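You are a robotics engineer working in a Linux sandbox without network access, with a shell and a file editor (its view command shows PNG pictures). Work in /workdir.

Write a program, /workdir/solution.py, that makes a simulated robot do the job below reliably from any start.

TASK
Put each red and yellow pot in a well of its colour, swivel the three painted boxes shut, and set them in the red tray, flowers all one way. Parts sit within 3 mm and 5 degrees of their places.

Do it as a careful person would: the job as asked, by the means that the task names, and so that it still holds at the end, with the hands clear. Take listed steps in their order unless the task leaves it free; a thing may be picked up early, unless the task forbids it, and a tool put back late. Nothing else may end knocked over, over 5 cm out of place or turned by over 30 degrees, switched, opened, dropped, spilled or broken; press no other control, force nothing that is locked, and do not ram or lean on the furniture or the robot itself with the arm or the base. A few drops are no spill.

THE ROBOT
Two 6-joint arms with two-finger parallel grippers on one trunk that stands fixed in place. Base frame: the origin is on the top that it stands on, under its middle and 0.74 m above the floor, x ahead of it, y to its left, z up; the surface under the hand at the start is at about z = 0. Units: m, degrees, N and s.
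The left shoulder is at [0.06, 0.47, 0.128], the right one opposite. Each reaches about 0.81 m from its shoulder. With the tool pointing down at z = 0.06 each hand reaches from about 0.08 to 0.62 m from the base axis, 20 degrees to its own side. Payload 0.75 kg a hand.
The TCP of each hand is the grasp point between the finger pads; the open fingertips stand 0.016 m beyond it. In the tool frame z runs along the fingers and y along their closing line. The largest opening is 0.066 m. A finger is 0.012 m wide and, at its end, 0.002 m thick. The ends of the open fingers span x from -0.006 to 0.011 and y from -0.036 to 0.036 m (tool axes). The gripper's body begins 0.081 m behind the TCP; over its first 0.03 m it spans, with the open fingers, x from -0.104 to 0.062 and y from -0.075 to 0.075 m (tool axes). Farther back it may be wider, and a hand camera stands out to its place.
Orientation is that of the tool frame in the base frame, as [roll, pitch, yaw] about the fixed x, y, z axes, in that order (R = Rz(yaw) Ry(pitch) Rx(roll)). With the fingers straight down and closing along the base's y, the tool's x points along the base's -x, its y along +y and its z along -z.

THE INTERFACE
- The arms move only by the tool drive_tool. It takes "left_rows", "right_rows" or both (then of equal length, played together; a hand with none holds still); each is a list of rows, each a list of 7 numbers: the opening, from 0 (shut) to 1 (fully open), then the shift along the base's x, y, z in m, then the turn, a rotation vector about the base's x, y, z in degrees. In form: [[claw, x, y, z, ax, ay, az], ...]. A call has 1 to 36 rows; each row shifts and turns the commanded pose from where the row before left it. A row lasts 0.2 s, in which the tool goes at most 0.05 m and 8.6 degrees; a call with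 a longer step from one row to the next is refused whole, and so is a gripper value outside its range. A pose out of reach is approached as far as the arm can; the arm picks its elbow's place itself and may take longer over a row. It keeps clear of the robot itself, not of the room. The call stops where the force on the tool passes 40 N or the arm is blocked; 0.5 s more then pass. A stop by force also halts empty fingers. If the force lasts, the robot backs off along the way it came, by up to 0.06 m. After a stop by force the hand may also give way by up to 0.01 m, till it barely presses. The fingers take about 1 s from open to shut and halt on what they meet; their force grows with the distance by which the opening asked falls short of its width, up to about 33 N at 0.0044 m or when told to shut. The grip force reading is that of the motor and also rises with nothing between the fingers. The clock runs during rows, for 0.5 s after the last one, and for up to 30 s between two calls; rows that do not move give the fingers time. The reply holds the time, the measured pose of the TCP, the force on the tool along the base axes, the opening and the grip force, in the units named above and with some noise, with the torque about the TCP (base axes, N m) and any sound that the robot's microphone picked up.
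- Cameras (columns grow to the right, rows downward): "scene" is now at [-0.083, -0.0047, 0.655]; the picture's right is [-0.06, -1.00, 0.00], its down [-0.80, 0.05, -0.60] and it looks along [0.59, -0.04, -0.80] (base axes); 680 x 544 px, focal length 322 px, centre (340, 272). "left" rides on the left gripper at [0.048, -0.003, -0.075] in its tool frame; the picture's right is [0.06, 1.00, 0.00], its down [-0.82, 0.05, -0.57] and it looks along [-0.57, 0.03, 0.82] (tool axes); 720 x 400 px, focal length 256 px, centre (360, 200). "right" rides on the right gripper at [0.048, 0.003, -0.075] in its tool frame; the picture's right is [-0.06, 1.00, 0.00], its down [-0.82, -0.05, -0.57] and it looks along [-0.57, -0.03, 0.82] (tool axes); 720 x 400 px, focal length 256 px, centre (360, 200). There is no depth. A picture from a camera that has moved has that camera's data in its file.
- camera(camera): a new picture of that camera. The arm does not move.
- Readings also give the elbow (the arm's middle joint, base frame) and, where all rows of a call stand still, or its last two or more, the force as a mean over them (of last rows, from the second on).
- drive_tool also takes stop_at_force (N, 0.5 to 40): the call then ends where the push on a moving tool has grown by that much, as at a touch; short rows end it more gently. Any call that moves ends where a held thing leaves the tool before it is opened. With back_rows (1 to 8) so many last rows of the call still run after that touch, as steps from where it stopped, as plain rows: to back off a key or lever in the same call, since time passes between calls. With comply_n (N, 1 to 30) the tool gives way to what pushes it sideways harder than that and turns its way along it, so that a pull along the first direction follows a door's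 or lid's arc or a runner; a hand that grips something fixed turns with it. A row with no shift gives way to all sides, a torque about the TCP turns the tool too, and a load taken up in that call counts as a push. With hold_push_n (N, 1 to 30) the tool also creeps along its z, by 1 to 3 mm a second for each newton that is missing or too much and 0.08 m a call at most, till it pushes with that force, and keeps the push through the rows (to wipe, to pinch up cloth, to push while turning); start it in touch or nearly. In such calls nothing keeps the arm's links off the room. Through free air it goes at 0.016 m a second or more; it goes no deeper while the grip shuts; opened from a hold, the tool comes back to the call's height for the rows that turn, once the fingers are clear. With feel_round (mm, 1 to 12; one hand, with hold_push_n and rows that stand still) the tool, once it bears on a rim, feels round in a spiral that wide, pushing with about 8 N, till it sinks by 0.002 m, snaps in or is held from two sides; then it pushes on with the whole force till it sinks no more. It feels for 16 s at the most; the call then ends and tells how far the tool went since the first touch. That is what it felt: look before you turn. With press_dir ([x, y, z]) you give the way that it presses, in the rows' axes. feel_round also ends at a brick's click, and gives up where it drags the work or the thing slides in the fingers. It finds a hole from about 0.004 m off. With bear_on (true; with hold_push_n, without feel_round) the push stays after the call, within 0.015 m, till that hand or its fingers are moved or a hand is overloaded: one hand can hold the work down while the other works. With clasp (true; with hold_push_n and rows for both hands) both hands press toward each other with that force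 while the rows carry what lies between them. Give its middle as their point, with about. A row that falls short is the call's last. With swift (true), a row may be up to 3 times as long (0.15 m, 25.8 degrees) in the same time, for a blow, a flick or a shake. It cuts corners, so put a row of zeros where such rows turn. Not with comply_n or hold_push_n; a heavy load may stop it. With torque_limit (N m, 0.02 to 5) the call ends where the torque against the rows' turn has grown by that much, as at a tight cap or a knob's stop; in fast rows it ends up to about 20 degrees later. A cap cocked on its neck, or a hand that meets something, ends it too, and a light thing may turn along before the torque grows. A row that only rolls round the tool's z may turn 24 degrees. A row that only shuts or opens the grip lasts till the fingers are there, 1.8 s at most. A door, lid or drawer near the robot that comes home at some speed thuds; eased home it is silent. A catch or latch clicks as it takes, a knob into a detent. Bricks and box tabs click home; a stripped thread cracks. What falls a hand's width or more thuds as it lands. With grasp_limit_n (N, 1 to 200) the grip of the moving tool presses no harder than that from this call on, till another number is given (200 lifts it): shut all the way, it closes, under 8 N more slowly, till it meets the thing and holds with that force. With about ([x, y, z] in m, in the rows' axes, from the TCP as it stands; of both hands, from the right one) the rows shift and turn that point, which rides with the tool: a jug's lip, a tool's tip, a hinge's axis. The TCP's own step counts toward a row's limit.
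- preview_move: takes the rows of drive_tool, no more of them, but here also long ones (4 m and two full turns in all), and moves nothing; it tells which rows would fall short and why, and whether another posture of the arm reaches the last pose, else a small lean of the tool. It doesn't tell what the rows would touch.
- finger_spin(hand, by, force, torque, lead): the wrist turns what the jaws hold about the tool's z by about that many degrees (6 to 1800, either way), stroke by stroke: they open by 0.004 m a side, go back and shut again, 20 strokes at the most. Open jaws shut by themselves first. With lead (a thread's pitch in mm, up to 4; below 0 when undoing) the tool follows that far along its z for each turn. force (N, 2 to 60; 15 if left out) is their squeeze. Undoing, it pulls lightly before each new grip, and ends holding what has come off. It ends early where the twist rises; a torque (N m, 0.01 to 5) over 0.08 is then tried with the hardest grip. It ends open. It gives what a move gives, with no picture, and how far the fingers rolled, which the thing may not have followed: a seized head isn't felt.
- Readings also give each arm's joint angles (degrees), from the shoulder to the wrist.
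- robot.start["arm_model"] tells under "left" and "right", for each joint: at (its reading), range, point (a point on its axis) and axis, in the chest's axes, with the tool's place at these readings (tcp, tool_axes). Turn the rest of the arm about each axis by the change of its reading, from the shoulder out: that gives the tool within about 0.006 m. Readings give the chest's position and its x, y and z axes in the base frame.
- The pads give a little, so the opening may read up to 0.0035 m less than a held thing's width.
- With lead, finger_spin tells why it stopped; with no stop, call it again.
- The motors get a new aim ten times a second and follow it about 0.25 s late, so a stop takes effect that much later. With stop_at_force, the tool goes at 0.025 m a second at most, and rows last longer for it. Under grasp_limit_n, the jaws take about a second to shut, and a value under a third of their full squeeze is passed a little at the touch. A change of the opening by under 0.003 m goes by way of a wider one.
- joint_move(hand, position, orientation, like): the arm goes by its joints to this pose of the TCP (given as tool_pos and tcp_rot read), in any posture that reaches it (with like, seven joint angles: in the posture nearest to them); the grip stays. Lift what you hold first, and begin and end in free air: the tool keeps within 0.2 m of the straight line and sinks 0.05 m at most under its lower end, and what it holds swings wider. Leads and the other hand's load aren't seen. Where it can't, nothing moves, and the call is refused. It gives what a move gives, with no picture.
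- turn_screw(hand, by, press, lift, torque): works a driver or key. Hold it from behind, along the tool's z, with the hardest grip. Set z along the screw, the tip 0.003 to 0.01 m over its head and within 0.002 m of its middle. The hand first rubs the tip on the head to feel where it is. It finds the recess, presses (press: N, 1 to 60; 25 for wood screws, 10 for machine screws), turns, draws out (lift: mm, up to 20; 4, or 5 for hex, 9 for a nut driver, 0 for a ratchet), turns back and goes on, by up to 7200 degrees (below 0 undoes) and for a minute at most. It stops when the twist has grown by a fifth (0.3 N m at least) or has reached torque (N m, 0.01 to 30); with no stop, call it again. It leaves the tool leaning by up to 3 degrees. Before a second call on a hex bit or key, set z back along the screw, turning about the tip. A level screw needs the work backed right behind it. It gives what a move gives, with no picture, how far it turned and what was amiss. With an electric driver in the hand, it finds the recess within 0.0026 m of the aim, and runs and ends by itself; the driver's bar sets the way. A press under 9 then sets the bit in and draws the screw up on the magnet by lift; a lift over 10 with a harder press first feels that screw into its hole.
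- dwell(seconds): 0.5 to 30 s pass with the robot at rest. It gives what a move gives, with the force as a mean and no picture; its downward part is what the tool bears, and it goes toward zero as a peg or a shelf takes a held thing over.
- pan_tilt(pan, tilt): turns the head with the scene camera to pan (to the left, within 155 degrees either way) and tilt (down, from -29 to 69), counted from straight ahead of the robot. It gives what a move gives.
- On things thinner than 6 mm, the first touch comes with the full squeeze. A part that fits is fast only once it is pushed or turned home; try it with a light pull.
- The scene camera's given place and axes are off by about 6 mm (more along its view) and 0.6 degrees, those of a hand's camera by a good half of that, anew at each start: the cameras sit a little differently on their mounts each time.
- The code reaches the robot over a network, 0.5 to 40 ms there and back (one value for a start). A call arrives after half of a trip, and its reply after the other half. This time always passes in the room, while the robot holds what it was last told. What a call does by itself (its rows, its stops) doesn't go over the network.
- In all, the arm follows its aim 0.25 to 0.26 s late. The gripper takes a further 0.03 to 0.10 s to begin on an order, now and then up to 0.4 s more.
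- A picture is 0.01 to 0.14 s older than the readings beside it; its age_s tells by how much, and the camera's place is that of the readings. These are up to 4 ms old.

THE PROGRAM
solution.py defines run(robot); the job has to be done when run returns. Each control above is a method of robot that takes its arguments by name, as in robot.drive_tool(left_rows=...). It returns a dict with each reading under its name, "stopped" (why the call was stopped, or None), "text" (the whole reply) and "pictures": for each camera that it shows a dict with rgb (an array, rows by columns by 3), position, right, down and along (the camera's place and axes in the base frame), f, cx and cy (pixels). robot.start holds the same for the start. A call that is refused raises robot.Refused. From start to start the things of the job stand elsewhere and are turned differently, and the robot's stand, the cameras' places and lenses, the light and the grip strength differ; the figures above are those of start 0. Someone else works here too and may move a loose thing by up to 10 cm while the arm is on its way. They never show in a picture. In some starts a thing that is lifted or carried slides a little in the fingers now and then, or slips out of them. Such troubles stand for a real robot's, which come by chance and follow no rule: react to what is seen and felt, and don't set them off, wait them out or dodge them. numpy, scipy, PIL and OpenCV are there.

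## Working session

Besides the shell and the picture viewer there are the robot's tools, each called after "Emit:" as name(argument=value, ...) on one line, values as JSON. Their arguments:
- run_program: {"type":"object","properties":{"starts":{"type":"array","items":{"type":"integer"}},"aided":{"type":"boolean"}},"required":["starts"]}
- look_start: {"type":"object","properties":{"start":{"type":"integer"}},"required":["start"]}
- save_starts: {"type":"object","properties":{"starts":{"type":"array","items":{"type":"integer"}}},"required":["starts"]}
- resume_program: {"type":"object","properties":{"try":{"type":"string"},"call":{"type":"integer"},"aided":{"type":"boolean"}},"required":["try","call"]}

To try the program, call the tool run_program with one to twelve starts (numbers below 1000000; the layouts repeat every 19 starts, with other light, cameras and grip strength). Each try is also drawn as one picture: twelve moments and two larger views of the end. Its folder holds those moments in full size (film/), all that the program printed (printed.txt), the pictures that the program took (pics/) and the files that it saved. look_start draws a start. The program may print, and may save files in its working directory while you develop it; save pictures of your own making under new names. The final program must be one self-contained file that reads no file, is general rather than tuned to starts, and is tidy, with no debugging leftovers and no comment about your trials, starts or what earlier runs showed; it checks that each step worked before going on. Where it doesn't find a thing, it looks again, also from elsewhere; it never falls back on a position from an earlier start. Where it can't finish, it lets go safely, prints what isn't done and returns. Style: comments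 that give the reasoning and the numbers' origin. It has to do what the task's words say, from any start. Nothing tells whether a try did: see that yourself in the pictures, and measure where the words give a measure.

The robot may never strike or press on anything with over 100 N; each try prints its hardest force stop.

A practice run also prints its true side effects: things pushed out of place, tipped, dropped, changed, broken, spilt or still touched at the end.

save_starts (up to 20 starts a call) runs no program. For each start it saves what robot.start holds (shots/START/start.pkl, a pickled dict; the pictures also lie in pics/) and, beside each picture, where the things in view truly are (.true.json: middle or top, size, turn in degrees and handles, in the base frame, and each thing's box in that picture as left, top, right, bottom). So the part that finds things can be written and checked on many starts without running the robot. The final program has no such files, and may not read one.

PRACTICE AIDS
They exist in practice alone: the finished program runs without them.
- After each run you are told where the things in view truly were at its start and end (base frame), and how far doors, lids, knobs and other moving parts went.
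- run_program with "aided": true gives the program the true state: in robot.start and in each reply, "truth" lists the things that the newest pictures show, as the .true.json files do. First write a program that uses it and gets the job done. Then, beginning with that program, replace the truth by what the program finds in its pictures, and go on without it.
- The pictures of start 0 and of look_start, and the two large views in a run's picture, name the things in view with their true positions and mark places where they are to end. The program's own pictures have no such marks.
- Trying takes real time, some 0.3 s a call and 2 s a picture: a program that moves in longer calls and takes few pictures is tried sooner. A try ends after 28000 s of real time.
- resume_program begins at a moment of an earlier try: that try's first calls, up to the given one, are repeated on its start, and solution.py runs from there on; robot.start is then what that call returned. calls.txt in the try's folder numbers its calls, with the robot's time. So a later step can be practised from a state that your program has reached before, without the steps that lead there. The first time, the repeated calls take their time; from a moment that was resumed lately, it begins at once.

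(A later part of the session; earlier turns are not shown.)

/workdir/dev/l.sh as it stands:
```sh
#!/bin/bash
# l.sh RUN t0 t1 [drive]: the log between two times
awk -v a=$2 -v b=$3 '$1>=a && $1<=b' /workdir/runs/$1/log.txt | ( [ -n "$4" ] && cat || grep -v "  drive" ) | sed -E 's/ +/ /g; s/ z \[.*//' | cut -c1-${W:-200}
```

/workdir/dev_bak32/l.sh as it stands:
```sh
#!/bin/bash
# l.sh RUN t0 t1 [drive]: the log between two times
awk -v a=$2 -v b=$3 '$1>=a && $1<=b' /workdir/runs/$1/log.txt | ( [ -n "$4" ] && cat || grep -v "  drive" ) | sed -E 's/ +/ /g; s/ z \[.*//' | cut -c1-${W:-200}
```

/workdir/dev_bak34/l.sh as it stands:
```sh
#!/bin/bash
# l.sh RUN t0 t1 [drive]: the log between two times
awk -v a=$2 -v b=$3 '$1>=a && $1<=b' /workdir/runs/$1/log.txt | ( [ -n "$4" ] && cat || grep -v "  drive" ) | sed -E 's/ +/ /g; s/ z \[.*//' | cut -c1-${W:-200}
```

```bash
cd /workdir/dev; cat -n plan.py
```

```text
     1	# ---- Planning ----
     2	
     3	HOVER = 0.06            # the first look is from this far above a grip, where a whole box is in view
     4	SHUT = np.radians(2.0)  # a lid counts as shut within this; the task allows 5 degrees
     5	YAWS = np.radians(np.arange(0, 360, 15))
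     6	# Where the closed fingers bear on an opened lid: 75 mm from the pivot, at the lid's middle height.
     7	PUSH = np.array([0.030, BOX_HALF[1] + 0.007, 0.030])
     8	
     9	
    10	class Grip:
    11	    """How a hand takes a thing: the point that its axis passes through, its yaw from the thing's, its lean,
    12	    its opening on the way down, and its lean on letting go. Grips of one family carry the thing alike."""
    13	
    14	    def __init__(self, point, yaw, lean, opening, cost, family, release=None):
    15	        self.point, self.yaw, self.lean, self.opening = np.array(point), yaw, np.radians(lean), opening
    16	        self.release = self.lean if release is None else np.radians(release)
    17	        self.cost, self.family = cost + 0.012 * abs(lean), family
    18	
    19	    def pose(self, thing, lean=None):
    20	        R = attitude(thing.yaw + self.yaw, self.lean if lean is None else lean)
    21	        return thing.world(self.point) + 0.0035 * R[:, 2], R        # the pads reach past the point
    22	
    23	
    24	# A pot is held round its belly, from any side. A box is held across its width, above the tray's rim
    25	# and best a little toward the camera, which then sees the near end and the tray beyond it.
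    26	POT_GRIPS = [Grip((0, 0, POT_H / 2), yaw, lean, opening, cost, lean)
    27	             for yaw in YAWS for lean in (0, 12, 24, 34) for opening, cost in ((0.048, 0.0), (0.041, 0.25))]
    28	# To turn a pot, the hand leans both ways as far as its body stays 20 mm clear of the table. A lying pot
    29	# rights itself from 30 degrees on, so a smaller lean will do where room is short.
    30	INVERTED_GRIPS = [Grip((0, 0, POT_H / 2), yaw, lean, 0.048, 0.0, (yaw, lean), release)
    31	                  for yaw in YAWS for lean, release in ((-35, 50), (46, -38))]
    32	LYING_GRIPS = [Grip((0, 0, POT_R), yaw, lean, 0.052, cost, (yaw, lean), release)
    33	               for yaw, lean, release, cost in ((0.0, -38, 46, 0.0), (0.0, -15, 46, 0.5),
    34	                                                (np.pi, 50, -35, 0.0), (np.pi, 25, -35, 0.5))]
    35	BOX_GRIPS = [Grip((x * np.cos(yaw), 0, z), yaw, lean, opening, a + b + c, (yaw, lean))
    36	             for yaw in (0.0, np.pi) for lean in (0, 10, -10, 20, -20, 32, -32)
    37	             for x, a in ((-0.014, 0.0), (0.0, 0.1), (0.014, 0.15), (-0.028, 0.3))
    38	             for z, b in ((0.0175, 0.0), (0.0235, 0.3)) for opening, c in ((0.063, 0.0), (0.056, 0.2))]
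    39	
    40	
    41	class Move:
    42	    """An arm takes a thing to a target, which may be given relative to an anchor: a box or the tray."""
    43	
    44	    def __init__(self, merit, arm, thing, grip, target, anchor):
    45	        self.merit, self.arm, self.thing, self.grip, self.target, self.anchor = merit, arm, thing, grip, target, anchor
    46	
    47	
    48	def push_path(box, yaw, lean):
    49	    """Poses of the closed fingers, from beside the lid round its arc. The box turns along by
    50	    about a seventh of the way, so the arc goes on beyond shut."""
    51	    R = attitude(yaw, lean)
    52	    angles = np.linspace(box.lid, -0.08 - 0.07 * box.lid, 4 + int(box.lid / 0.11))
    53	    points = [swivel(PUSH + [0, 0.012, 0], box.lid)] + [swivel(PUSH, angle) for angle in angles]
    54	    return [(box.world(point) + 0.008 * R[:, 2], R) for point in points]
    55	
    56	
    57	def tipping_path(box, side, yaw):
    58	    """Poses of the open hand, whose one finger bears on a toppled box's lid 9 mm under the top. It follows the arc
    59	    about the bottom's edge, so that the box does not slide, to well past the 34 degrees from which the box falls."""
    60	    touch = np.array([0.0, side * LID_TOP, TOPPLED_TOP - 0.009])
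    61	    points = [touch + [0.0, side * 0.008, 0.0]] + [turn([side * a, 0, 0]) @ touch for a in np.radians(range(0, 60, 4))]
    62	    return [(box.world(point - [0.0, side * (LID_TOP + FULL_OPENING) / 2, 0.0]), attitude(yaw)) for point in points]
    63	
    64	
    65	def sweep(lid):
    66	    """Points that a lid and the fingers behind it pass through in shutting."""
    67	    rim = np.array([(0.052, -0.025), (0.052, 0.0), (0.052, 0.025), (0.0, 0.025), (0.03, 0.05)])
    68	    rim = np.c_[rim, np.full(len(rim), BOX_TOP + 0.003)]
    69	    return np.vstack([swivel(rim, angle) for angle in np.linspace(-0.3, lid, 3 + int(max(lid, 0) / 0.2))])
    70	
    71	
    72	class Planner:
    73	    """Chooses the hand, grip and places that leave the most room."""
    74	
    75	    def __init__(self, table, arms):
    76	        self.table, self.arms = table, arms
    77	        self.snags = []         # (arm, pose) where a step failed; a new try keeps away from them
    78	
    79	    def merits(self, arm, poses, openings, blocks):
    80	        """1 for a pose with room and reach to spare, less for tight ones, minus infinity for impossible ones."""
    81	        tips, turns = np.array([p for p, _ in poses]), np.array([R for _, R in poses])
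    82	        yaws = np.arctan2(-turns[:, 0, 1], turns[:, 1, 1])
    83	        twist = np.abs(wrap(yaws - arm.polar(tips)[0]))
    84	        stretch = arm.stretch(tips + HOVER * UP, turns)
    85	        # The scene camera misplaces things by up to 15 mm; the hand must still reach them then.
    86	        possible = (stretch < STRETCH - 0.018) & (twist < 2.75)
    87	        room = np.zeros(len(poses))
    88	        if possible.any():
    89	            hands = np.array([hand_points(opening) for opening in np.broadcast_to(openings, len(poses))[possible]])
    90	            hands = tips[possible, None] + hands @ turns[possible].transpose(0, 2, 1)
    91	            room[possible] = self.table.room(hands, blocks).min(1)
    92	        merit = np.minimum(room / 0.014, 1.0) - 8 * np.maximum(stretch - 0.55, 0) - 0.04 * twist
    93	        for other, (tip, R) in self.snags:
    94	            if other is arm:
    95	                near = np.linalg.norm((tips - tip)[:, :2], axis=1) < 0.04
    96	                merit -= 0.4 * (near & (np.abs(wrap(yaws - heading(R))) < 0.4))
    97	        return np.where(room > 0.003, merit, -np.inf)
    98	
    99	    @staticmethod
   100	    def first_reachable(arm, merits, poses):
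   101	        """The best pose that the arm reaches with its wrist well bent, so that it gets there without flipping over."""
   102	        for k in np.argsort(-merits)[:12]:
   103	            if merits[k] == -np.inf:
   104	                break
   105	            angles = [arm.solve(raised(poses[k], by)) for by in (0.0, HOVER)]
   106	            if all(q is not None and abs(q[3]) < 1.3 and q[4] > 0.35 for q in angles):
   107	                return k
   108	        return None
   109	
   110	    def grips(self, arm, thing, grips=None):
   111	        """The best grip of each family, with its merit."""
   112	        grips = grips or (POT_GRIPS if thing.round else BOX_GRIPS)
   113	        poses = [grip.pose(thing) for grip in grips]
   114	        blocks = self.table.blocks([thing, self.table.tray] if thing.on_tray else [thing])
   115	        merits = self.merits(arm, poses, [grip.opening for grip in grips], blocks) - [grip.cost for grip in grips]
   116	        best = []
   117	        for family in dict.fromkeys(grip.family for grip in grips):
   118	            k = self.first_reachable(arm, np.where([grip.family == family for grip in grips], merits, -np.inf), poses)
   119	            if k is not None:
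   120	                best.append((merits[k], grips[k]))
   121	        return best
   122	
   123	    def move(self, arm, thing, grips, targets, anchor=None):
   124	        """The best move to one of the targets, given as (cost, the thing as it shall stand), or None."""
   125	        blocks = self.table.blocks([thing, anchor]) + (anchor.blocks()[1:] if anchor else [])
   126	        best = None
   127	        for merit, grip in sorted(grips, key=lambda pair: -pair[0]) if targets else []:
   128	            if best and best.merit >= merit + 1:
   129	                break
   130	            poses = [grip.pose(target, grip.release) for _, target in targets]
   131	            merits = merit + self.merits(arm, poses, thing.width + 0.007, blocks) - [cost for cost, _ in targets]
   132	            k = self.first_reachable(arm, merits, poses)
   133	            if k is not None and (best is None or merits[k] > best.merit):
   134	                best = Move(merits[k], arm, thing, grip, targets[k][1], anchor)
   135	        return best
   136	
   137	    def into_well(self, arm, pot, grips, box):
   138	        """The pot's foot, which stands 5 mm out of the fingers, ends 2.5 mm down the well. The camera sees
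   139	        the box best along its length."""
   140	        mouth = box.well(pot.colour, BOX_TOP - 0.0025)
   141	        moves = []
   142	        for merit, grip in grips:
   143	            targets = [(0.15 * abs(np.sin(yaw)), pot.moved(mouth, box.yaw + yaw - grip.yaw)) for yaw in YAWS]
   144	            moves.append(self.move(arm, pot, [(merit, grip)], targets, box))
   145	        return best_of(moves)
   146	
   147	    def into_box(self, arm, box, point, outward):
   148	        """The best rotation in which the closed fingers reach a point in a well, or None. Their flat ends
   149	        should lie along the outward direction, so that they span the pot's rim."""
   150	        turns = list(itertools.product(YAWS, np.radians([0, 12, 24])))
   151	        poses = [(point, attitude(yaw, lean)) for yaw, lean in turns]
   152	        merits = self.merits(arm, poses, 0.0, self.table.blocks([box]) + box.blocks()[1:])
   153	        k = self.first_reachable(arm, merits - [lean + 0.4 * abs(np.sin(yaw - outward)) for yaw, lean in turns], poses)
   154	        return None if k is None else poses[k][1]
   155	
   156	    def into_pocket(self, arm, box, grips):
   157	        """The middle pocket comes first, as on the leaflet; the first box sets the flowers' direction."""
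   158	        tray = self.table.tray
   159	        placed = [other for other in self.table.boxes if other is not box and other.pocket is not None]
   160	        yaws = [yaw for yaw in (tray.yaw, tray.yaw + np.pi)
   161	                if all(np.cos(yaw - other.yaw) > 0 for other in placed if other.seated)]
   162	        free = [index for index in range(3) if all(other.pocket != index for other in placed)]
   163	        targets = [(0.0 if index == 1 else 0.3, box.moved(tray.pocket(index), yaw)) for index in free for yaw in yaws]
   164	        return self.move(arm, box, grips, targets, tray)
   165	
   166	    def free_places(self, thing, arms, near=None, wanted=0.05, vacate=False):
   167	        """Free places for a thing within easy reach of these arms, as targets, the best first.
   168	        Unless it is to vacate its present place, that counts as free too."""
   169	        blocks = self.table.blocks([] if vacate else [thing])
   170	        low, high = (self.table.room(CELLS + z * UP, blocks) for z in (0.0, BOX_TOP + 0.003))
   171	        spots = CELLS[::4, ::4].reshape(-1, 3)
   172	        reach = np.array([arm.polar(spots)[1] for arm in arms])
   173	        # Ahead of the shoulders and between them, where the parked arms hide nothing, and well in from the edge.
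   174	        good = (spots[:, 0] > 0.07) & (np.abs(spots[:, 1]) < SHOULDER[1]) & (self.table.inland[cell_of(spots)] > 0.08)
   175	        good &= (reach.max(0) < 0.565) & (reach.min(0) > 0.2)
   176	        spots, reach = spots[good], reach.max(0)[good]
   177	        near = thing.at if near is None else near
   178	        yaws = [0.0] if thing.round else thing.yaw + YAWS
   179	        costs = []
   180	        for yaw in yaws:
   181	            room = low[cell_of(spots[:, None] + thing.skin() @ rz(yaw).T)].min(1)
   182	            if thing.lid > 0.2:
   183	                room = np.minimum(room, 0.012 + high[cell_of(spots[:, None] + sweep(thing.lid) @ rz(yaw).T)].min(1)
   184	                                  + 1.0 * (not thing.filled[RED] or not thing.filled[YELLOW]))
   185	            costs.append(np.where(room > 0.018, 25 * np.maximum(wanted - room, 0) + np.linalg.norm(spots - near, axis=1)
   186	                                  + 6 * np.maximum(reach - 0.51, 0) + 0.05 * abs(wrap(yaw - thing.yaw)), np.inf))
   187	        costs, places = np.array(costs), []
   188	        while len(places) < 40 and costs.min() < np.inf:
   189	            row, k = np.unravel_index(costs.argmin(), costs.shape)
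   190	            places.append((costs[row, k], thing.moved(spots[k], yaws[row])))
   191	            alike = np.abs(wrap(np.array(yaws) - yaws[row])) < 0.3
   192	            costs[np.ix_(alike, np.linalg.norm(spots - spots[k], axis=1) < 0.025)] = np.inf
   193	        return places
   194	
   195	    def aside(self, thing, usable=lambda arm, place: True, **wishes):
   196	        """A move to a free place that passes the test for some arm: the same one or, failing that, the other.
   197	        With None for the place, the test tells whether that arm can use any place at all.
   198	        The wishes are those of free_places."""
   199	        grips = {arm: self.grips(arm, thing) for arm in self.arms}
   200	        for hand_over in (False, True):
   201	            moves = []
   202	            for arm in (arm for arm in self.arms if grips[arm]):
   203	                taker = self.arms[1 - self.arms.index(arm)] if hand_over else arm
   204	                if not usable(taker, None):
   205	                    continue
   206	                for cost, place in self.free_places(thing, {arm, taker}, **wishes):
   207	                    turns = [(cost, place.moved(place.at, yaw)) for yaw in YAWS] if thing.round else [(cost, place)]
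   208	                    move = self.move(arm, thing, grips[arm], turns)
   209	                    if move and self.supposing(thing, place, lambda: usable(taker, place)):
   210	                        moves.append(move)
   211	                        if sum(other.arm is arm for other in moves) >= 3:
   212	                            break
   213	            if moves:
   214	                return best_of(moves)
   215	        return None
   216	
   217	    def turn_up(self, arm, pot):
   218	        """A quarter turn that ends at a roomy place, where the next one can start."""
   219	        grips = self.grips(arm, pot, LYING_GRIPS if pot.quarters == 1 else INVERTED_GRIPS)
   220	        grips = sorted(grips, key=lambda pair: -pair[0])[:4]
   221	        targets = [(cost, Pot(place.at, pot.colour, pot.quarters - 1, yaw))
   222	                   for cost, place in self.free_places(pot, [arm], wanted=0.09)[:8] for yaw in YAWS] if grips else []
   223	        return self.move(arm, pot, grips, targets)
   224	
   225	    def look_down(self, thing, height):
   226	        """The best (arm, pose) with the fingertips at this height from which a box or the tray lies across
   227	        the picture, above the fingers, or None."""
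   228	        options, across = [], np.sin if thing is self.table.tray else np.cos
   229	        for arm in self.arms:
   230	            bearing, radius = arm.polar(thing.at)
   231	            tip = thing.at + height * UP - max(radius - 0.645 + height, 0.0) * rz(bearing)[:, 0]
   232	            turns = [(yaw, lean) for yaw in thing.yaw + YAWS[::2] for lean in (0.0, 0.25)]
   233	            back = 0.4 * (height - 0.085)       # the camera looks ahead past the fingertips
   234	            poses = [(tip - (back + 0.06 * lean) * rz(yaw)[:, 0], attitude(yaw, lean)) for yaw, lean in turns]
   235	            costs = [0.2 * abs(across(yaw - thing.yaw)) + lean for yaw, lean in turns]
   236	            merits = self.merits(arm, poses, FULL_OPENING, self.table.blocks()) - costs
   237	            k = self.first_reachable(arm, merits, poses)
   238	            if k is not None:
   239	                options.append((merits[k], arm, poses[k]))
   240	        return max(options, key=lambda option: option[0])[1:] if options else None
   241	
   242	    def look_at(self, spot):
   243	        """The (arm, pose) from which most of a pot at this spot would show past the boxes, or None."""
   244	        pot = ring(0.012, POT_H / 2, 8) + spot
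   245	        views = list(itertools.product(YAWS, (0.0, 0.06, 0.12, 0.17), (0.055, 0.08)))
   246	        poses = [(spot + z * UP - back * rz(yaw)[:, 0], attitude(yaw, 0.25 * (back > 0.1))) for yaw, back, z in views]
   247	        options = []
   248	        for arm in self.arms:
   249	            rays = np.array([tip + R @ (arm.mount - TIP) for tip, R in poses])[:, None] - pot
   250	            blocked = np.zeros(rays.shape[:2], bool)
   251	            for z in (0.012, 0.019, BOX_TOP, 0.03, LID_TOP):
   252	                crossings = (pot + rays * (z - POT_H / 2) / rays[..., 2:]) * [1, 1, 0]
   253	                blocked |= gap_to([box.blocks()[int(z > BOX_TOP)] for box in self.table.boxes], crossings) < 0.002
   254	            costs = 2 * blocked.mean(1) + [back for _, back, _ in views]
   255	            merits = self.merits(arm, poses, FULL_OPENING, self.table.blocks()) - costs
   256	            k = self.first_reachable(arm, merits, poses)
   257	            if k is not None:
   258	                options.append((merits[k], arm, poses[k]))
   259	        return max(options, key=lambda option: option[0])[1:] if options else None
   260	
   261	    def supposing(self, thing, place, question):
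   262	        """The answer to a question if the thing stood at that place."""
   263	        things = self.table.pots if thing.round else self.table.boxes
   264	        index = things.index(thing)
   265	        things[index], place.pocket, place.on_tray = place, None, False
   266	        try:
   267	            return question()
   268	        finally:
   269	            things[index] = thing
   270	
   271	    def push(self, arm, box):
   272	        """The best (merit, arm, yaw, lean) to push a lid shut with, or None."""
   273	        blocks = self.table.blocks([box])
   274	        if self.table.room(box.world(sweep(box.lid)), blocks).min() < 0.008:
   275	            return None
   276	        yaws, options = arm.polar(box.at)[0] + np.radians([0, 45, -45, 90, -90, 135, -135]), []
   277	        for yaw, lean in itertools.product(yaws, np.radians([0, 15, 30])):
   278	            path = push_path(box, yaw, lean)
   279	            # The hand may sink by 5 mm as it pushes, and must not brush the tray then.
   280	            poses = [raised(pose, -0.005) for pose in path[:1] + path[1::2] + path[-1:]]
   281	            options.append((self.merits(arm, poses, 0.0, blocks).min() - 0.6 * lean, arm, yaw, lean, poses))
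   282	        for merit, arm, yaw, lean, poses in sorted(options, key=lambda option: -option[0])[:4]:
   283	            if merit > -np.inf and all(arm.solve(pose) is not None for pose in poses):
   284	                return merit, arm, yaw, lean
   285	        return None
   286	
   287	    def tipping(self, arm, box):
   288	        """The best (merit, arm, yaw) to tip a toppled box over with, or None. On which side it has its lid
   289	        shows only from close by, so it needs room to fall both ways."""
   290	        blocks, options = self.table.blocks([box]), []
   291	        landings = [along(rectangle(TOPPLED_HALF + [0.0, out], 0.0), 0.016)[0] for out in (0.02, TOPPLED_TOP)]
   292	        if self.table.room(box.world(np.vstack(landings)), blocks).min() < 0.008:
   293	            return None
   294	        for yaw in (box.yaw, box.yaw + np.pi):
   295	            poses = [pose for side in (-1, 1) for pose in tipping_path(box, side, yaw)[::5]]
   296	            merit = self.merits(arm, poses, FULL_OPENING, blocks).min()
   297	            if merit > -np.inf and all(arm.solve(pose) is not None for pose in poses):
   298	                options.append((merit, arm, yaw))
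   299	        return max(options, key=lambda option: option[0], default=None)
   300	
   301	
   302	def best_of(moves):
   303	    return max(filter(None, moves), key=lambda move: move.merit, default=None)
```

```bash
cd /workdir/runs; grep -E 'STEP' 036_start4002/log.txt | cut -c1-160; W=220 ../dev/l.sh 038_start4021 400 445; cd ../dev; python3 m.py 038_start4021 57 58 59 61 62 63 64 >/dev/null; cat m.py
```

```text
    9 STEP calibrate left
   34 STEP calibrate right
   64 STEP fill right red pot (170,-333)->(601,-213) merit 2.01 grip x0 z8 yaw 300 lean 24 open 48
  115 STEP fill right yellow pot (457,-133)->(634,-243) merit 2.00 grip x0 z8 yaw 45 lean 24 open 48
  158 STEP fill left red pot (164,103)->(365,283) merit 1.99 grip x0 z8 yaw 285 lean 0 open 48
  182 STEP fill left red pot (224,130)->(365,283) merit 1.98 grip x0 z8 yaw 315 lean 0 open 48
  231 STEP fill left red pot (193,-122)->(181,198) merit 1.66 grip x0 z8 yaw 285 lean 24 open 48
  279 STEP fill right yellow pot (445,-290)->(136,188) merit 1.34 grip x0 z8 yaw 0 lean 34 open 48
  331 STEP fill left yellow pot (456,-41)->(400,252) merit 0.60 grip x0 z8 yaw 345 lean 34 open 48
  390 STEP shut [161.  192.1] left -0.44 0.0
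  422 STEP shut [384.  266.7] left 1.01 0.26
  457 STEP carry_aside right box (615,-228)->(516,-240) merit 1.18 grip x14 z18 yaw 180 lean 32 open 63
  492 STEP shut [ 515.5 -239.4] right -0.32 0.52
  518 STEP seat left box (389,277)->(333,24) merit 1.93 grip x14 z18 yaw 180 lean 0 open 63
  554 STEP look_over right 
  566 STEP seat right box (517,-229)->(340,-43) merit 1.04 grip x14 z18 yaw 180 lean 0 open 63
  638 STEP look_over right 
  651 STEP seat left box (169,182)->(326,91) merit 1.03 grip x14 z18 yaw 180 lean 0 open 63
  697 STEP look_over right 
 400 fit #56 box share 0.96 n 104 [386.8 265.4 117.5 -0.1 -0.2 0. -0.2 0.4 0.5 0.1]
 400 travel left [259.9 470.1 250. ] yaw -0 room 0.016
 408 SURVEY #57 cpu 124 b(388,265,115,l0RYS|1.00 0.87) b(169,170,-5,l0RYS|1.00 0.86) b(615,-225,142,l12RY|0.92 0.59) t(334,16,5|0.00 0.00)
 408 STEP shut [ 615. -224.8] right 0.42 0.26
 408 travel right [ 607.7 -228. 85. ] yaw 24 room 0.016
 414 fit #58 box share 0.69 n 79 [ 622.4 -232.6 137.9 5.1 0.2 0. 0.1 0.4 0.5 0.2]
 414 offset [ 7.4 -7.9 -0.2] -4.0
 414 travel right [ 569.4 -247.8 62.1] yaw 23 room 0.016
 416 fit #59 box share 0.46 n 46 [ 620.2 -227.8 137.8 7.4 0.7 0. -0.3 0.5 0.5 0.4]
 416 TROUBLE the box is not where it was 
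 416 travel right [ 259.9 -469.9 250. ] yaw -0 room 0.016
 420 SURVEY #60 cpu 126 b(169,170,-5,l0RYS|1.00 0.87) b(388,265,115,l0RYS|1.00 0.87) b(611,-229,141,l-1RY|0.91 0.64) t(334,16,5|0.00 0.00)
 420 STEP shut [ 611.3 -229.2] right 1.2 0.26
 420 travel right [ 608.3 -236.6 85. ] yaw 69 room 0.016
 426 fit #61 box share 0.56 n 64 [ 619.9 -226.8 135.9 2.9 2.6 0.2 -0.2 0.6 0.5 0.3]
 426 offset [ 8.3 2. -2.7] -6.0
 426 travel right [ 564.1 -241.2 59.6] yaw 69 room 0.016
 428 fit #62 box share 0.58 n 57 [ 615.2 -226.2 133.8 4.1 2.3 -0. -0.8 0.4 0.4 0.5]
 434 travel right [ 612.1 -235.8 85. ] yaw 69 room 0.012
 437 fit #63 box share 0.97 n 292 [ 618.5 -223.6 130.4 130.5 -6.6 -0.8 -0.1 0.2 0.2 0.1]
 437 TROUBLE the lid has no room to turn 
 437 travel right [ 259.9 -469.9 250. ] yaw -0 room 0.008
 444 SURVEY #64 cpu 142 b(393,268,117,l12RY|0.97 0.82) b(169,170,-5,l0RYS|1.00 0.87) b(625,-226,131,l130RY|0.80 0.48) t(334,16,5|0.00 0.00)
 444 STEP shut [392.6 267.7] left -0.55 0.0
 444 travel left [385.7 271.9 85. ] yaw -31 room 0.016
# mosaic of debug pictures: m.py RUNDIR n n [RUNDIR n ...]
import sys,cv2,numpy as np
ims=[]
for n in sys.argv[1:]:
    if '_' in n: d=n; continue
    im=cv2.imread(f'/workdir/runs/{d}/d/{int(n):03d}.jpg')
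    if im.shape[0]!=400:
        im=im[130:530]; im=np.hstack([im,np.zeros((400,40,3),np.uint8)])
    ims.append(im)
if len(ims)%2 and len(ims)>1: ims.append(np.zeros_like(ims[0]))
cv2.imwrite('/workdir/v/a.png',ims[0] if len(ims)==1 else np.vstack([np.hstack(ims[i:i+2]) for i in range(0,len(ims),2)]))
```

View /workdir/v/a.png

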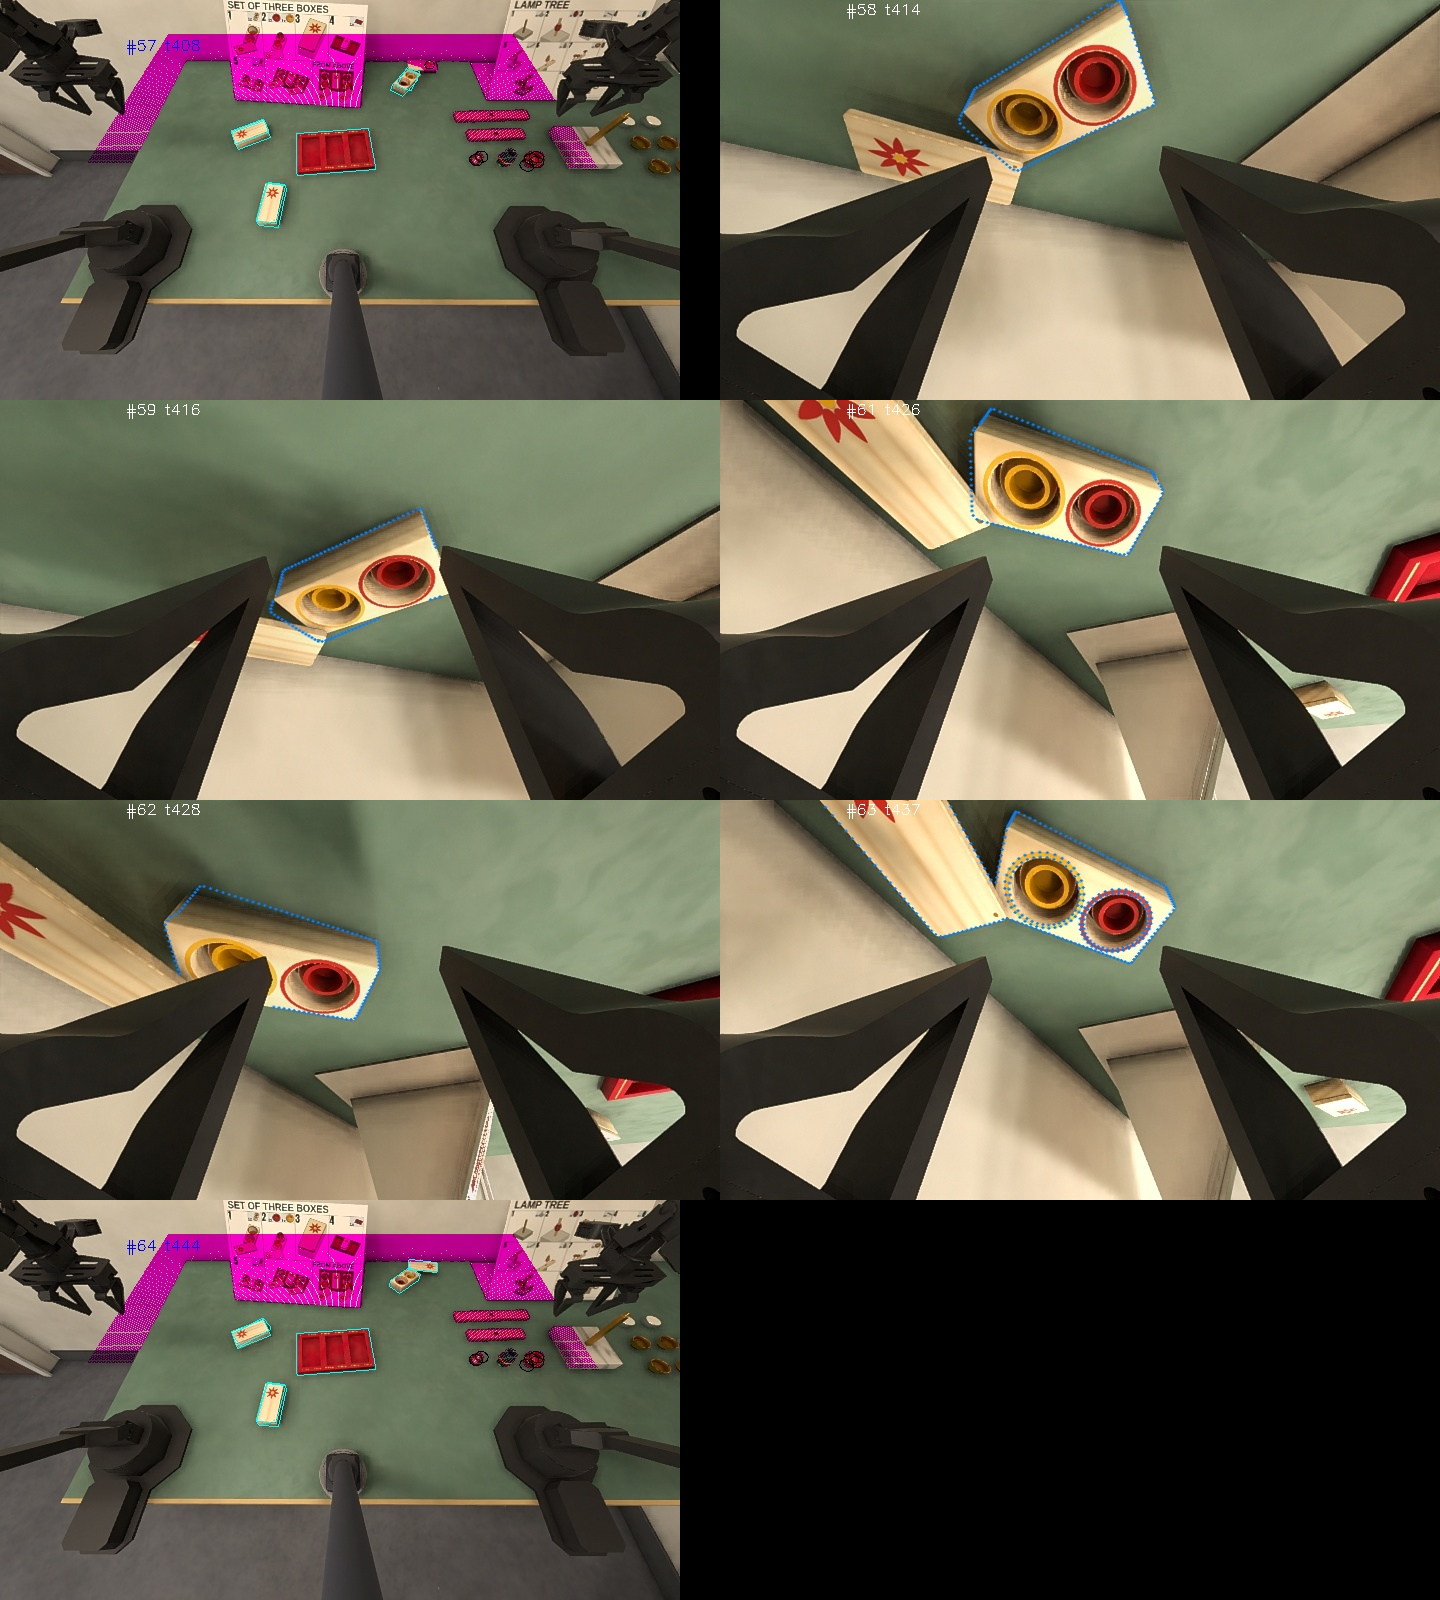

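```bash
cd /workdir/dev; cat -n table.py; cat -n survey.py
```

```text
     1	# ---- What is known of the table ----
     2	
     3	SHOULDER = (0.06, 0.47)     # of the left arm, from the task; the right one is opposite
     4	
     5	
     6	def robot_blocks():
     7	    """The head's pole with its foot, and each arm's turret with its plate, as the cameras show them."""
     8	    def post(x, y, radius, top):
     9	        return np.array([x, y, 0.0]), 0.0, np.zeros(2), radius, top
    10	
    11	    turrets = [post(SHOULDER[0], side * SHOULDER[1], radius, top)
    12	               for side in (-1, 1) for radius, top in ((0.115, 0.016), (0.1, 0.19))]
    13	    return [post(0, 0, 0.052, 0.06), post(0, 0, 0.035, 1.0)] + turrets
    14	
    15	
    16	class Table:
    17	    """Where the things of the job stand, and how much room the others leave, as the scene camera last saw it."""
    18	
    19	    def __init__(self):
    20	        self.boxes, self.pots, self.tray = [], [], None
    21	        self.unseen = []            # boxes that are known but were not found this time
    22	        self.doubtful = []          # blobs that may be partly hidden pots
    23	        self.spotted = []           # pots that a hand's camera found and the scene camera may not see
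    24	        self.upset = []             # pots that a hand's camera found not to stand upright
    25	        self.mishaps = []           # places where a load was lost or put down in an unknown way
    26	        self.strangers = None       # the doubtful blobs of the first survey
    27	        self.searched = np.zeros(CELLS.shape[:2], bool)     # cells that a hand's camera has searched for pots
    28	        self.clear = np.ones((1, len(MAP_X), len(MAP_Y)), np.float32)       # distance from clutter, layer by layer
    29	        self.allowed = None         # cells where a part of the job can stand
    30	        self.unswept = None         # cells where the scene camera cannot rule a pot out
    31	        self.inland = None          # distance of each cell from the table's edge
    32	
    33	    def things(self):
    34	        return self.boxes + self.pots + ([self.tray] if self.tray else [])
    35	
    36	    def wanted(self, colour):
    37	        """How many wells of this colour are still empty."""
    38	        return 3 - sum(box.filled[colour] for box in self.boxes + self.unseen)
    39	
    40	    def note(self, pot, seen):
    41	        """Keep in mind how a close look showed a pot to lie; None if it has been taken away."""
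    42	        self.upset = [other for other in self.upset if other.apart(pot) > 0.02]
    43	        if seen and seen.quarters:
    44	            self.upset.append(seen.moved(pot.at))
    45	
    46	    def near_mishap(self, thing):
    47	        return any(np.linalg.norm(place - thing.at) < 0.25 for place in self.mishaps)
    48	
    49	    def forms(self, thing):
    50	        """The thing and, if it is a shut box that may have been dropped, the other way in which it can lie."""
    51	        if not (thing in self.boxes and thing.shut and not thing.seated and self.near_mishap(thing)):
    52	            return [thing]
    53	        other = (Box if thing.toppled else ToppledBox)(thing.at, thing.yaw).succeed(thing)
    54	        other.on_tray = thing.on_tray
    55	        return [thing, other]
    56	
    57	    def guises(self, thing):
    58	        """Other ways in which a thing may lie at its place. The lamp's nut and beads could pass for toppled pots,
    59	        so these count only near a mishap, and not where something has stood from the start."""
    60	        if thing.on_tray and not thing.toppled:
    61	            return thing.rolled()
    62	        if not (thing.round and self.near_mishap(thing) and thing.clear_of(self.strangers, 0.03)):
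    63	            return []
    64	        return [Pot(thing.at, thing.colour, quarters) for quarters in (0, 2)] + [
    65	            Pot(thing.at, thing.colour, 1, yaw) for yaw in np.radians(np.arange(0, 360, 22.5))]
    66	
    67	    def survey(self, view):
    68	        backdrop = find_backdrop(view)
    69	        self.allowed = (distance_to(backdrop) > 0.012) & (gap_to(robot_blocks(), CELLS) > 0.005)
    70	        self.survey_boxes(view, self.survey_tray(view))
    71	        if self.tray:
    72	            self.tray.hide_in(view, 1)
    73	        self.survey_pots(view)
    74	        if self.strangers is None:
    75	            self.strangers = self.doubtful
    76	        self.unswept = ~swept(view)
    77	        for thing in self.things():
    78	            thing.hide_in(view, 3)
    79	        self.map_clutter(view, backdrop)
    80	
    81	    def survey_tray(self, view):
    82	        """Finds the tray, and returns the boxes that were left in its pockets and whose lids still show there."""
    83	        before, self.tray = self.tray, find_tray(view, self.allowed)
    84	        if not (before and self.tray):
    85	            return []
    86	        self.tray.yaw = wrap(self.tray.yaw + np.pi * (np.cos(self.tray.yaw - before.yaw) < 0))
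    87	        lid = np.vstack([along(rectangle(BOX_HALF - inset, LID_TOP), 0.008)[0] for inset in (0.004, 0.010)])
    88	        stayed = []
    89	        for box in self.boxes:
    90	            there = box.following(before, self.tray)
    91	            shows = among(view.labels(view.project(there.world(lid))), PALE).mean() > 0.7
    92	            if box.pocket is not None and box.shut and shows:
    93	                stayed.append(box)
    94	                box.at, box.yaw = there.at, there.yaw
    95	        return stayed
    96	
    97	    def survey_boxes(self, view, stayed):
    98	        """Finds the other boxes: first with their lids as last seen, and failing that with lids at any angle."""
    99	        for box in stayed:
   100	            box.hide_in(view, 1)
   101	        known, count = [box for box in self.boxes + self.unseen if box not in stayed], 3 - len(stayed)
   102	        lids = {round(max(box.lid, 0.0) * 5) / 5 for box in known} or {LID_OPEN}
   103	        found = find_boxes(view, self.allowed, lids, count) if count else []
   104	        if len(found) < count or any(box.rating < 0.82 for box in found):
   105	            found = find_boxes(view, self.allowed, np.radians([0, 12, 25, 40, 55, 70, 85, 100, 115, 130]), count)
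   106	        # What close looks have shown of a box goes over to the one found that has changed least from it.
   107	        slots = known + [None] * (count - len(known))
   108	        order = min(itertools.permutations(slots), key=lambda order: sum(
   109	            0.2 if old is None else box.apart(old) + 0.05 * abs(box.lid - old.lid) for box, old in zip(found, order)))
   110	        for k, old in enumerate(order[:len(found)]):
   111	            if old:     # from afar a toppled box passes for an upright one beside its true place
   112	                found[k] = old if old.toppled and old.apart(found[k]) < 0.03 else found[k].succeed(old)
   113	        for box in found:
   114	            box.hide_in(view, 1)
   115	            self.relate(box)
   116	        self.boxes, self.unseen = stayed + found, [old for old in order[len(found):] if old]
   117	
   118	    def relate(self, box):
   119	        """Notes whether a box lies on the tray, or in a pocket, which then places it better than the picture does."""
   120	        if self.tray:
   121	            box.on_tray = gap_to(self.tray.blocks(), box.world(prism(BOX_HALF, 0.0, 0.0))).min() < -0.008
   122	            for index in range(3):
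   123	                off = np.linalg.norm((self.tray.pocket(index) - box.at)[:2])
   124	                if off < 0.012 and abs(np.sin(box.yaw - self.tray.yaw)) < 0.15:
   125	                    box.pocket, box.at = index, self.tray.pocket(index)
   126	                    box.yaw = wrap(self.tray.yaw + np.pi * (np.cos(box.yaw - self.tray.yaw) < 0))
   127	        if box.on_tray and box.pocket is None:
   128	            box.at[2] = TRAY_TOP - 0.004
   129	
   130	    def survey_pots(self, view):
   131	        """Finds the pots. One that only a hand's camera saw is kept until bare cloth shows at its place."""
   132	        self.pots, self.doubtful = [], []
   133	        self.spotted = [pot for pot in self.spotted
   134	                        if (view.labels(view.project(pot.world(ring(0.008, POT_H / 2, 8)))) == TABLE).mean() < 0.7]
   135	        for colour in WELL_X:
   136	            blobs = find_pots(view, self.allowed, colour)
   137	            # The lamp's brass nut is the nearest look-alike, but it cannot match both a pot's disc and its outline.
   138	            sure = [pot for pot in blobs if pot.rating > (0.75 if pot.rating + pot.share > 1.64 else 0.95)]
   139	            sure += [pot for pot in self.spotted if pot.colour == colour and pot.clear_of(sure, 0.025)]
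   140	            for pot in sure:
   141	                self.pots.append(next((other.moved(pot.at) for other in self.upset if pot.apart(other) < 0.02), pot))
   142	            self.doubtful += [pot for pot in blobs if pot.clear_of(sure, 0.025)]
   143	
   144	    def missing(self, colour):
   145	        """How many pots of this colour are still to be found."""
   146	        return self.wanted(colour) - sum(pot.colour == colour for pot in self.pots)
   147	
   148	    def hiding_place(self):
   149	        """The likeliest place that is left for a missing pot, or None: a blob of its colour or a patch of table that
   150	        no camera has seen, best by a box or by a mishap."""
   151	        bodies = [block for thing in self.things() for block in thing.blocks()[:1]] + robot_blocks()
   152	        hidden = self.unswept & self.allowed & (gap_to(bodies, CELLS) > 0.013) & (self.clear[0] > 0.008)
   153	        size = cv2.blur((hidden & ~self.searched).astype(np.float32), (7, 7))
   154	        for blob in self.doubtful:
   155	            if self.missing(blob.colour) > 0:       # one that outrates the lamp's nut and beads comes first
   156	                hidden[cell_of(blob.at)], size[cell_of(blob.at)] = True, blob.rating + (8 if blob.rating > 0.88 else 1)
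   157	        reach = np.hypot(CELLS[..., 0] - SHOULDER[0], np.abs(CELLS[..., 1]) - SHOULDER[1])
   158	        suspects = self.boxes + [Pot(place, RED) for place in self.mishaps]
   159	        away = gap_to([block for thing in suspects for block in thing.blocks()], CELLS)
   160	        merit = np.where(hidden & ~self.searched & (size > 0.08) & (reach < 0.66) & (CELLS[..., 0] > 0.0),
   161	                         size - 15 * np.maximum(away, 0), -np.inf)
   162	        return CELLS[np.unravel_index(merit.argmax(), merit.shape)] if merit.max() > -np.inf else None
   163	
   164	    def map_clutter(self, view, backdrop):
   165	        """For each layer, the distance to whatever else hides the table. Such a thing may stand as tall as the
   166	        picture allows, except that the leaflets lean back. Dark pixels are the robot itself or shadows."""
   167	        def strange(z):
   168	            return among(view.labels(view.project(CELLS + z * UP)), (OTHER, WOOD, RED, YELLOW, WHITE))
   169	
   170	        cloth = np.argwhere(view.labels(view.project(CELLS)) == TABLE)[:, ::-1].astype(np.int32)
   171	        on_table = cv2.fillConvexPoly(np.zeros(backdrop.shape, np.uint8), cv2.convexHull(cloth), 1) > 0
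   172	        self.inland = distance_to(~on_table)
   173	        solid = strange(0.0) & on_table & ~backdrop & (CELLS[..., 0] > 0.0) & (gap_to(robot_blocks(), CELLS) > 0.02)
   174	        solid = cv2.morphologyEx(solid.astype(np.uint8), cv2.MORPH_OPEN, np.ones((3, 3), np.uint8)) > 0
   175	        behind_foot = np.cumsum(backdrop, 0) * CELL
   176	        layers = []
   177	        for z in np.arange(0, 0.3, LEVEL):
   178	            solid &= strange(z)
   179	            layers.append(distance_to(solid | (backdrop & (behind_foot > LEAFLET_LEAN * z))))
   180	        self.clear = np.minimum(np.array(layers + [np.ones_like(layers[0])]), 1.0)
   181	
   182	    def blocks(self, without=()):
   183	        return robot_blocks() + [block for thing in self.things() if thing not in without for block in thing.blocks()]
   184	
   185	    def room(self, points, blocks):
   186	        """Distance of each point from the nearest obstacle."""
   187	        layer = np.clip(points[..., 2] / LEVEL, 0, len(self.clear) - 1).astype(int)
   188	        return np.minimum(self.clear[(layer,) + cell_of(points)], gap_to(blocks, points))
     1	# ---- Finding things on the table ----
     2	
     3	# The table is mapped in cells of 4 mm, as far as the arms reach and the leaflets stand.
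     4	CELL = 0.004
     5	MAP_X, MAP_Y = np.arange(-0.06, 0.92, CELL), np.arange(-0.72, 0.72, CELL)
     6	CELLS = np.stack(np.meshgrid(MAP_X, MAP_Y, [0.0], indexing="ij"), -1)[:, :, 0]
     7	LEVEL = 0.02                    # height of one layer of the obstacle map
     8	LEAFLET_LEAN = 0.5              # the leaflets recede by 0.6 m per metre of height; a little less is assumed
     9	
    10	
    11	def cell_of(points):
    12	    return (np.clip(np.rint((points[..., 0] - MAP_X[0]) / CELL), 0, len(MAP_X) - 1).astype(int),
    13	            np.clip(np.rint((points[..., 1] - MAP_Y[0]) / CELL), 0, len(MAP_Y) - 1).astype(int))
    14	
    15	
    16	def distance_to(mask):
    17	    return cv2.distanceTransform((~mask).astype(np.uint8), cv2.DIST_L2, 5) * CELL
    18	
    19	
    20	def find_backdrop(view):
    21	    """Cells behind the foot of a leaflet or the wall: there the table is covered over at least
    22	    0.12 by 0.26 m, which is more than any part of the job covers."""
    23	    covered = (view.labels(view.project(CELLS)) != TABLE) & (CELLS[..., 0] > 0.3)
    24	    size = (int(0.26 / CELL) | 1, int(0.12 / CELL) | 1)
    25	    core = cv2.blur(covered.astype(np.float32), size) > 0.985
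    26	    return covered & (cv2.dilate(core.astype(np.uint8), np.ones(size[::-1], np.uint8)) > 0)
    27	
    28	
    29	def swept(view):
    30	    """Cells where no pot stands, because it would cover cloth that the picture shows."""
    31	    return cv2.blur((view.labels(view.project(CELLS + [0, 0, POT_H / 2])) == TABLE).astype(np.float32), (5, 5)) > 0.2
    32	
    33	
    34	def peaks(ratings, spots, apart, count):
    35	    """Indices of the best-rated spots that lie apart from each other."""
    36	    chosen, ratings = [], ratings.copy()
    37	    while len(chosen) < count and len(ratings) and ratings.max() > 0:
    38	        chosen.append(ratings.argmax())
    39	        ratings[np.linalg.norm(spots - spots[chosen[-1]], axis=1) < apart] = 0
    40	    return chosen
    41	
    42	
    43	def spots_showing(view, allowed, classes, z, radius, share, step):
    44	    """Allowed cells round which, at this height, at least the given share has these colours."""
    45	    shown = among(view.labels(view.project(CELLS + [0, 0, z])), classes).astype(np.float32)
    46	    good = allowed & (cv2.blur(shown, (int(2 * radius / CELL) | 1,) * 2) >= share)
    47	    return CELLS[::step, ::step][good[::step, ::step]]
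    48	
    49	
    50	def polish(view, thing, radius, turn_range):
    51	    """The best-rated place and turn near those of the thing, and that rating."""
    52	    spots = grid(thing.at, radius, radius / 4, thing.at[2])
    53	    turns = np.linspace(-turn_range, turn_range, 7 if turn_range else 1)
    54	    ratings, yaws = search(view, thing.probes(view.fringe()), spots, thing.yaw + turns)
    55	    best = ratings > ratings.max() - 0.02
    56	    return thing.moved(spots[best].mean(0), yaws[best].mean()), ratings.max()
    57	
    58	
    59	def likely(view, thing, radius, turn_range, count):
    60	    """Several well-rated places and turns near those of the thing, as (rating, thing), the best first."""
    61	    spots = grid(thing.at, radius, 0.004, thing.at[2])
    62	    turns = [0.0] if thing.round else np.linspace(-turn_range, turn_range, 5 + 2 * int(turn_range / 0.1))
    63	    ratings, yaws = search(view, thing.probes(view.fringe()), spots, thing.yaw + np.array(turns))
    64	    return [(ratings[k], thing.moved(spots[k], yaws[k])) for k in peaks(ratings, spots, 0.006, count)]
    65	
    66	
    67	def settle(view, thing):
    68	    """The thing with its edges fitted to the scene picture, and the share of them that fit."""
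    69	    def pose(x):
    70	        return view.axes @ rz(x[2]), view.axes @ (np.r_[x[:2], thing.at[2]] - view.place), x[3]
    71	
    72	    fit = Fit(view, thing.edges, pose, np.r_[thing.at[:2], thing.yaw, thing.lid],
    73	              np.diag([0.004, 0.004, 0.08, 0.1]) ** 2, (3, 2, 1.5, 1.5))
    74	    return thing.moved(np.r_[fit.x[:2], thing.at[2]], wrap(fit.x[2]), fit.x[3]), fit.share
    75	
    76	
    77	def find_boxes(view, allowed, lids, count):
    78	    """Up to so many boxes, with their lids near one of these angles. Colours propose them and edges confirm them;
    79	    the limits allow for a box that is a third hidden."""
    80	    near_wood = among(view.labels(view.project(CELLS + [0, 0, BOX_TOP])), PALE).astype(np.float32)
    81	    allowed = allowed & (cv2.blur(near_wood, (15, 15)) > 0.12)
    82	    spots = spots_showing(view, allowed, set(VISIBLE) - {TABLE}, BOX_TOP, 0.014, 0.75, 2)
    83	    found = []
    84	    for lid in lids if len(spots) else []:
    85	        ratings, yaws = search(view, box_probes(lid, view.fringe()), spots, np.radians(np.arange(0, 360, 7.5)))
    86	        for k in peaks(ratings, spots, 0.03, 7):
    87	            box, _ = polish(view, Box(spots[k], yaws[k], lid), 0.006, 0.1)
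    88	            box, rating = polish(view, box, 0.003, 0.04)
    89	            if rating > 0.62:
    90	                box, box.share = settle(view, box.facing(view))
    91	                box.rating = rating
    92	                # A lid alone passes for a shut box, so an open one is credited with its larger area.
    93	                if box.share > 0.42:
    94	                    found.append(((rating - 0.5) * box.share * (1 + np.clip(box.lid, 0, 1.2)), box))
    95	    boxes = []
    96	    for _, box in sorted(found, key=lambda pair: -pair[0]):
    97	        middles = np.array([block[0] for block in box.blocks()])
    98	        if len(boxes) < count and all(gap_to(other.blocks(), middles).min() > 0.012 for other in boxes):
    99	            boxes.append(box)
   100	    return boxes
   101	
   102	
   103	def find_tray(view, allowed):
   104	    """The tray, or None. It is the only large red thing, so a weak rating will do."""
   105	    spots = spots_showing(view, allowed, (RED,), TRAY_TOP, 0.08, 0.08, 2)
   106	    if not len(spots):
   107	        return None
   108	    ratings, yaws = search(view, tray_probes(view.fringe()), spots, np.radians(np.arange(-90, 90, 5)))
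   109	    tray, rating = polish(view, Tray(spots[ratings.argmax()], yaws[ratings.argmax()]), 0.008, 0.06)
   110	    return settle(view, tray)[0] if rating > 0.45 else None
   111	
   112	
   113	def find_pots(view, allowed, colour):
   114	    """Everything that looks like a pot of this colour, the likeliest first."""
   115	    spots = spots_showing(view, allowed, (colour,), POT_H / 2, 0.012, 0.2, 1)
   116	    pots = []
   117	    for k in peaks(rate(view, pot_probes(colour), spots, 0.0), spots, 0.026, 8):
   118	        pot, rating = polish(view, Pot(spots[k], colour), 0.004, 0.0)
   119	        pot, pot.share = settle(view, pot)
   120	        pot.rating = rating
   121	        if rating > 0.3:
   122	            pots.append(pot)
   123	    return sorted(pots, key=lambda pot: -pot.rating)
   124	
   125	
   126	def gap_to(blocks, points):
   127	    """Distance of each point from the nearest block; below zero inside one."""
   128	    gap = np.full(points.shape[:-1], 1.0)
   129	    for middle, yaw, half, rounding, top in blocks:
   130	        beyond = np.abs((points[..., :2] - middle[:2]) @ rz(yaw)[:2, :2]) - half
   131	        flat = np.hypot(*np.moveaxis(np.maximum(beyond, 0), -1, 0)) + np.minimum(beyond.max(-1), 0) - rounding
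   132	        gap = np.minimum(gap, np.maximum(flat, points[..., 2] - top))
   133	    return gap
```

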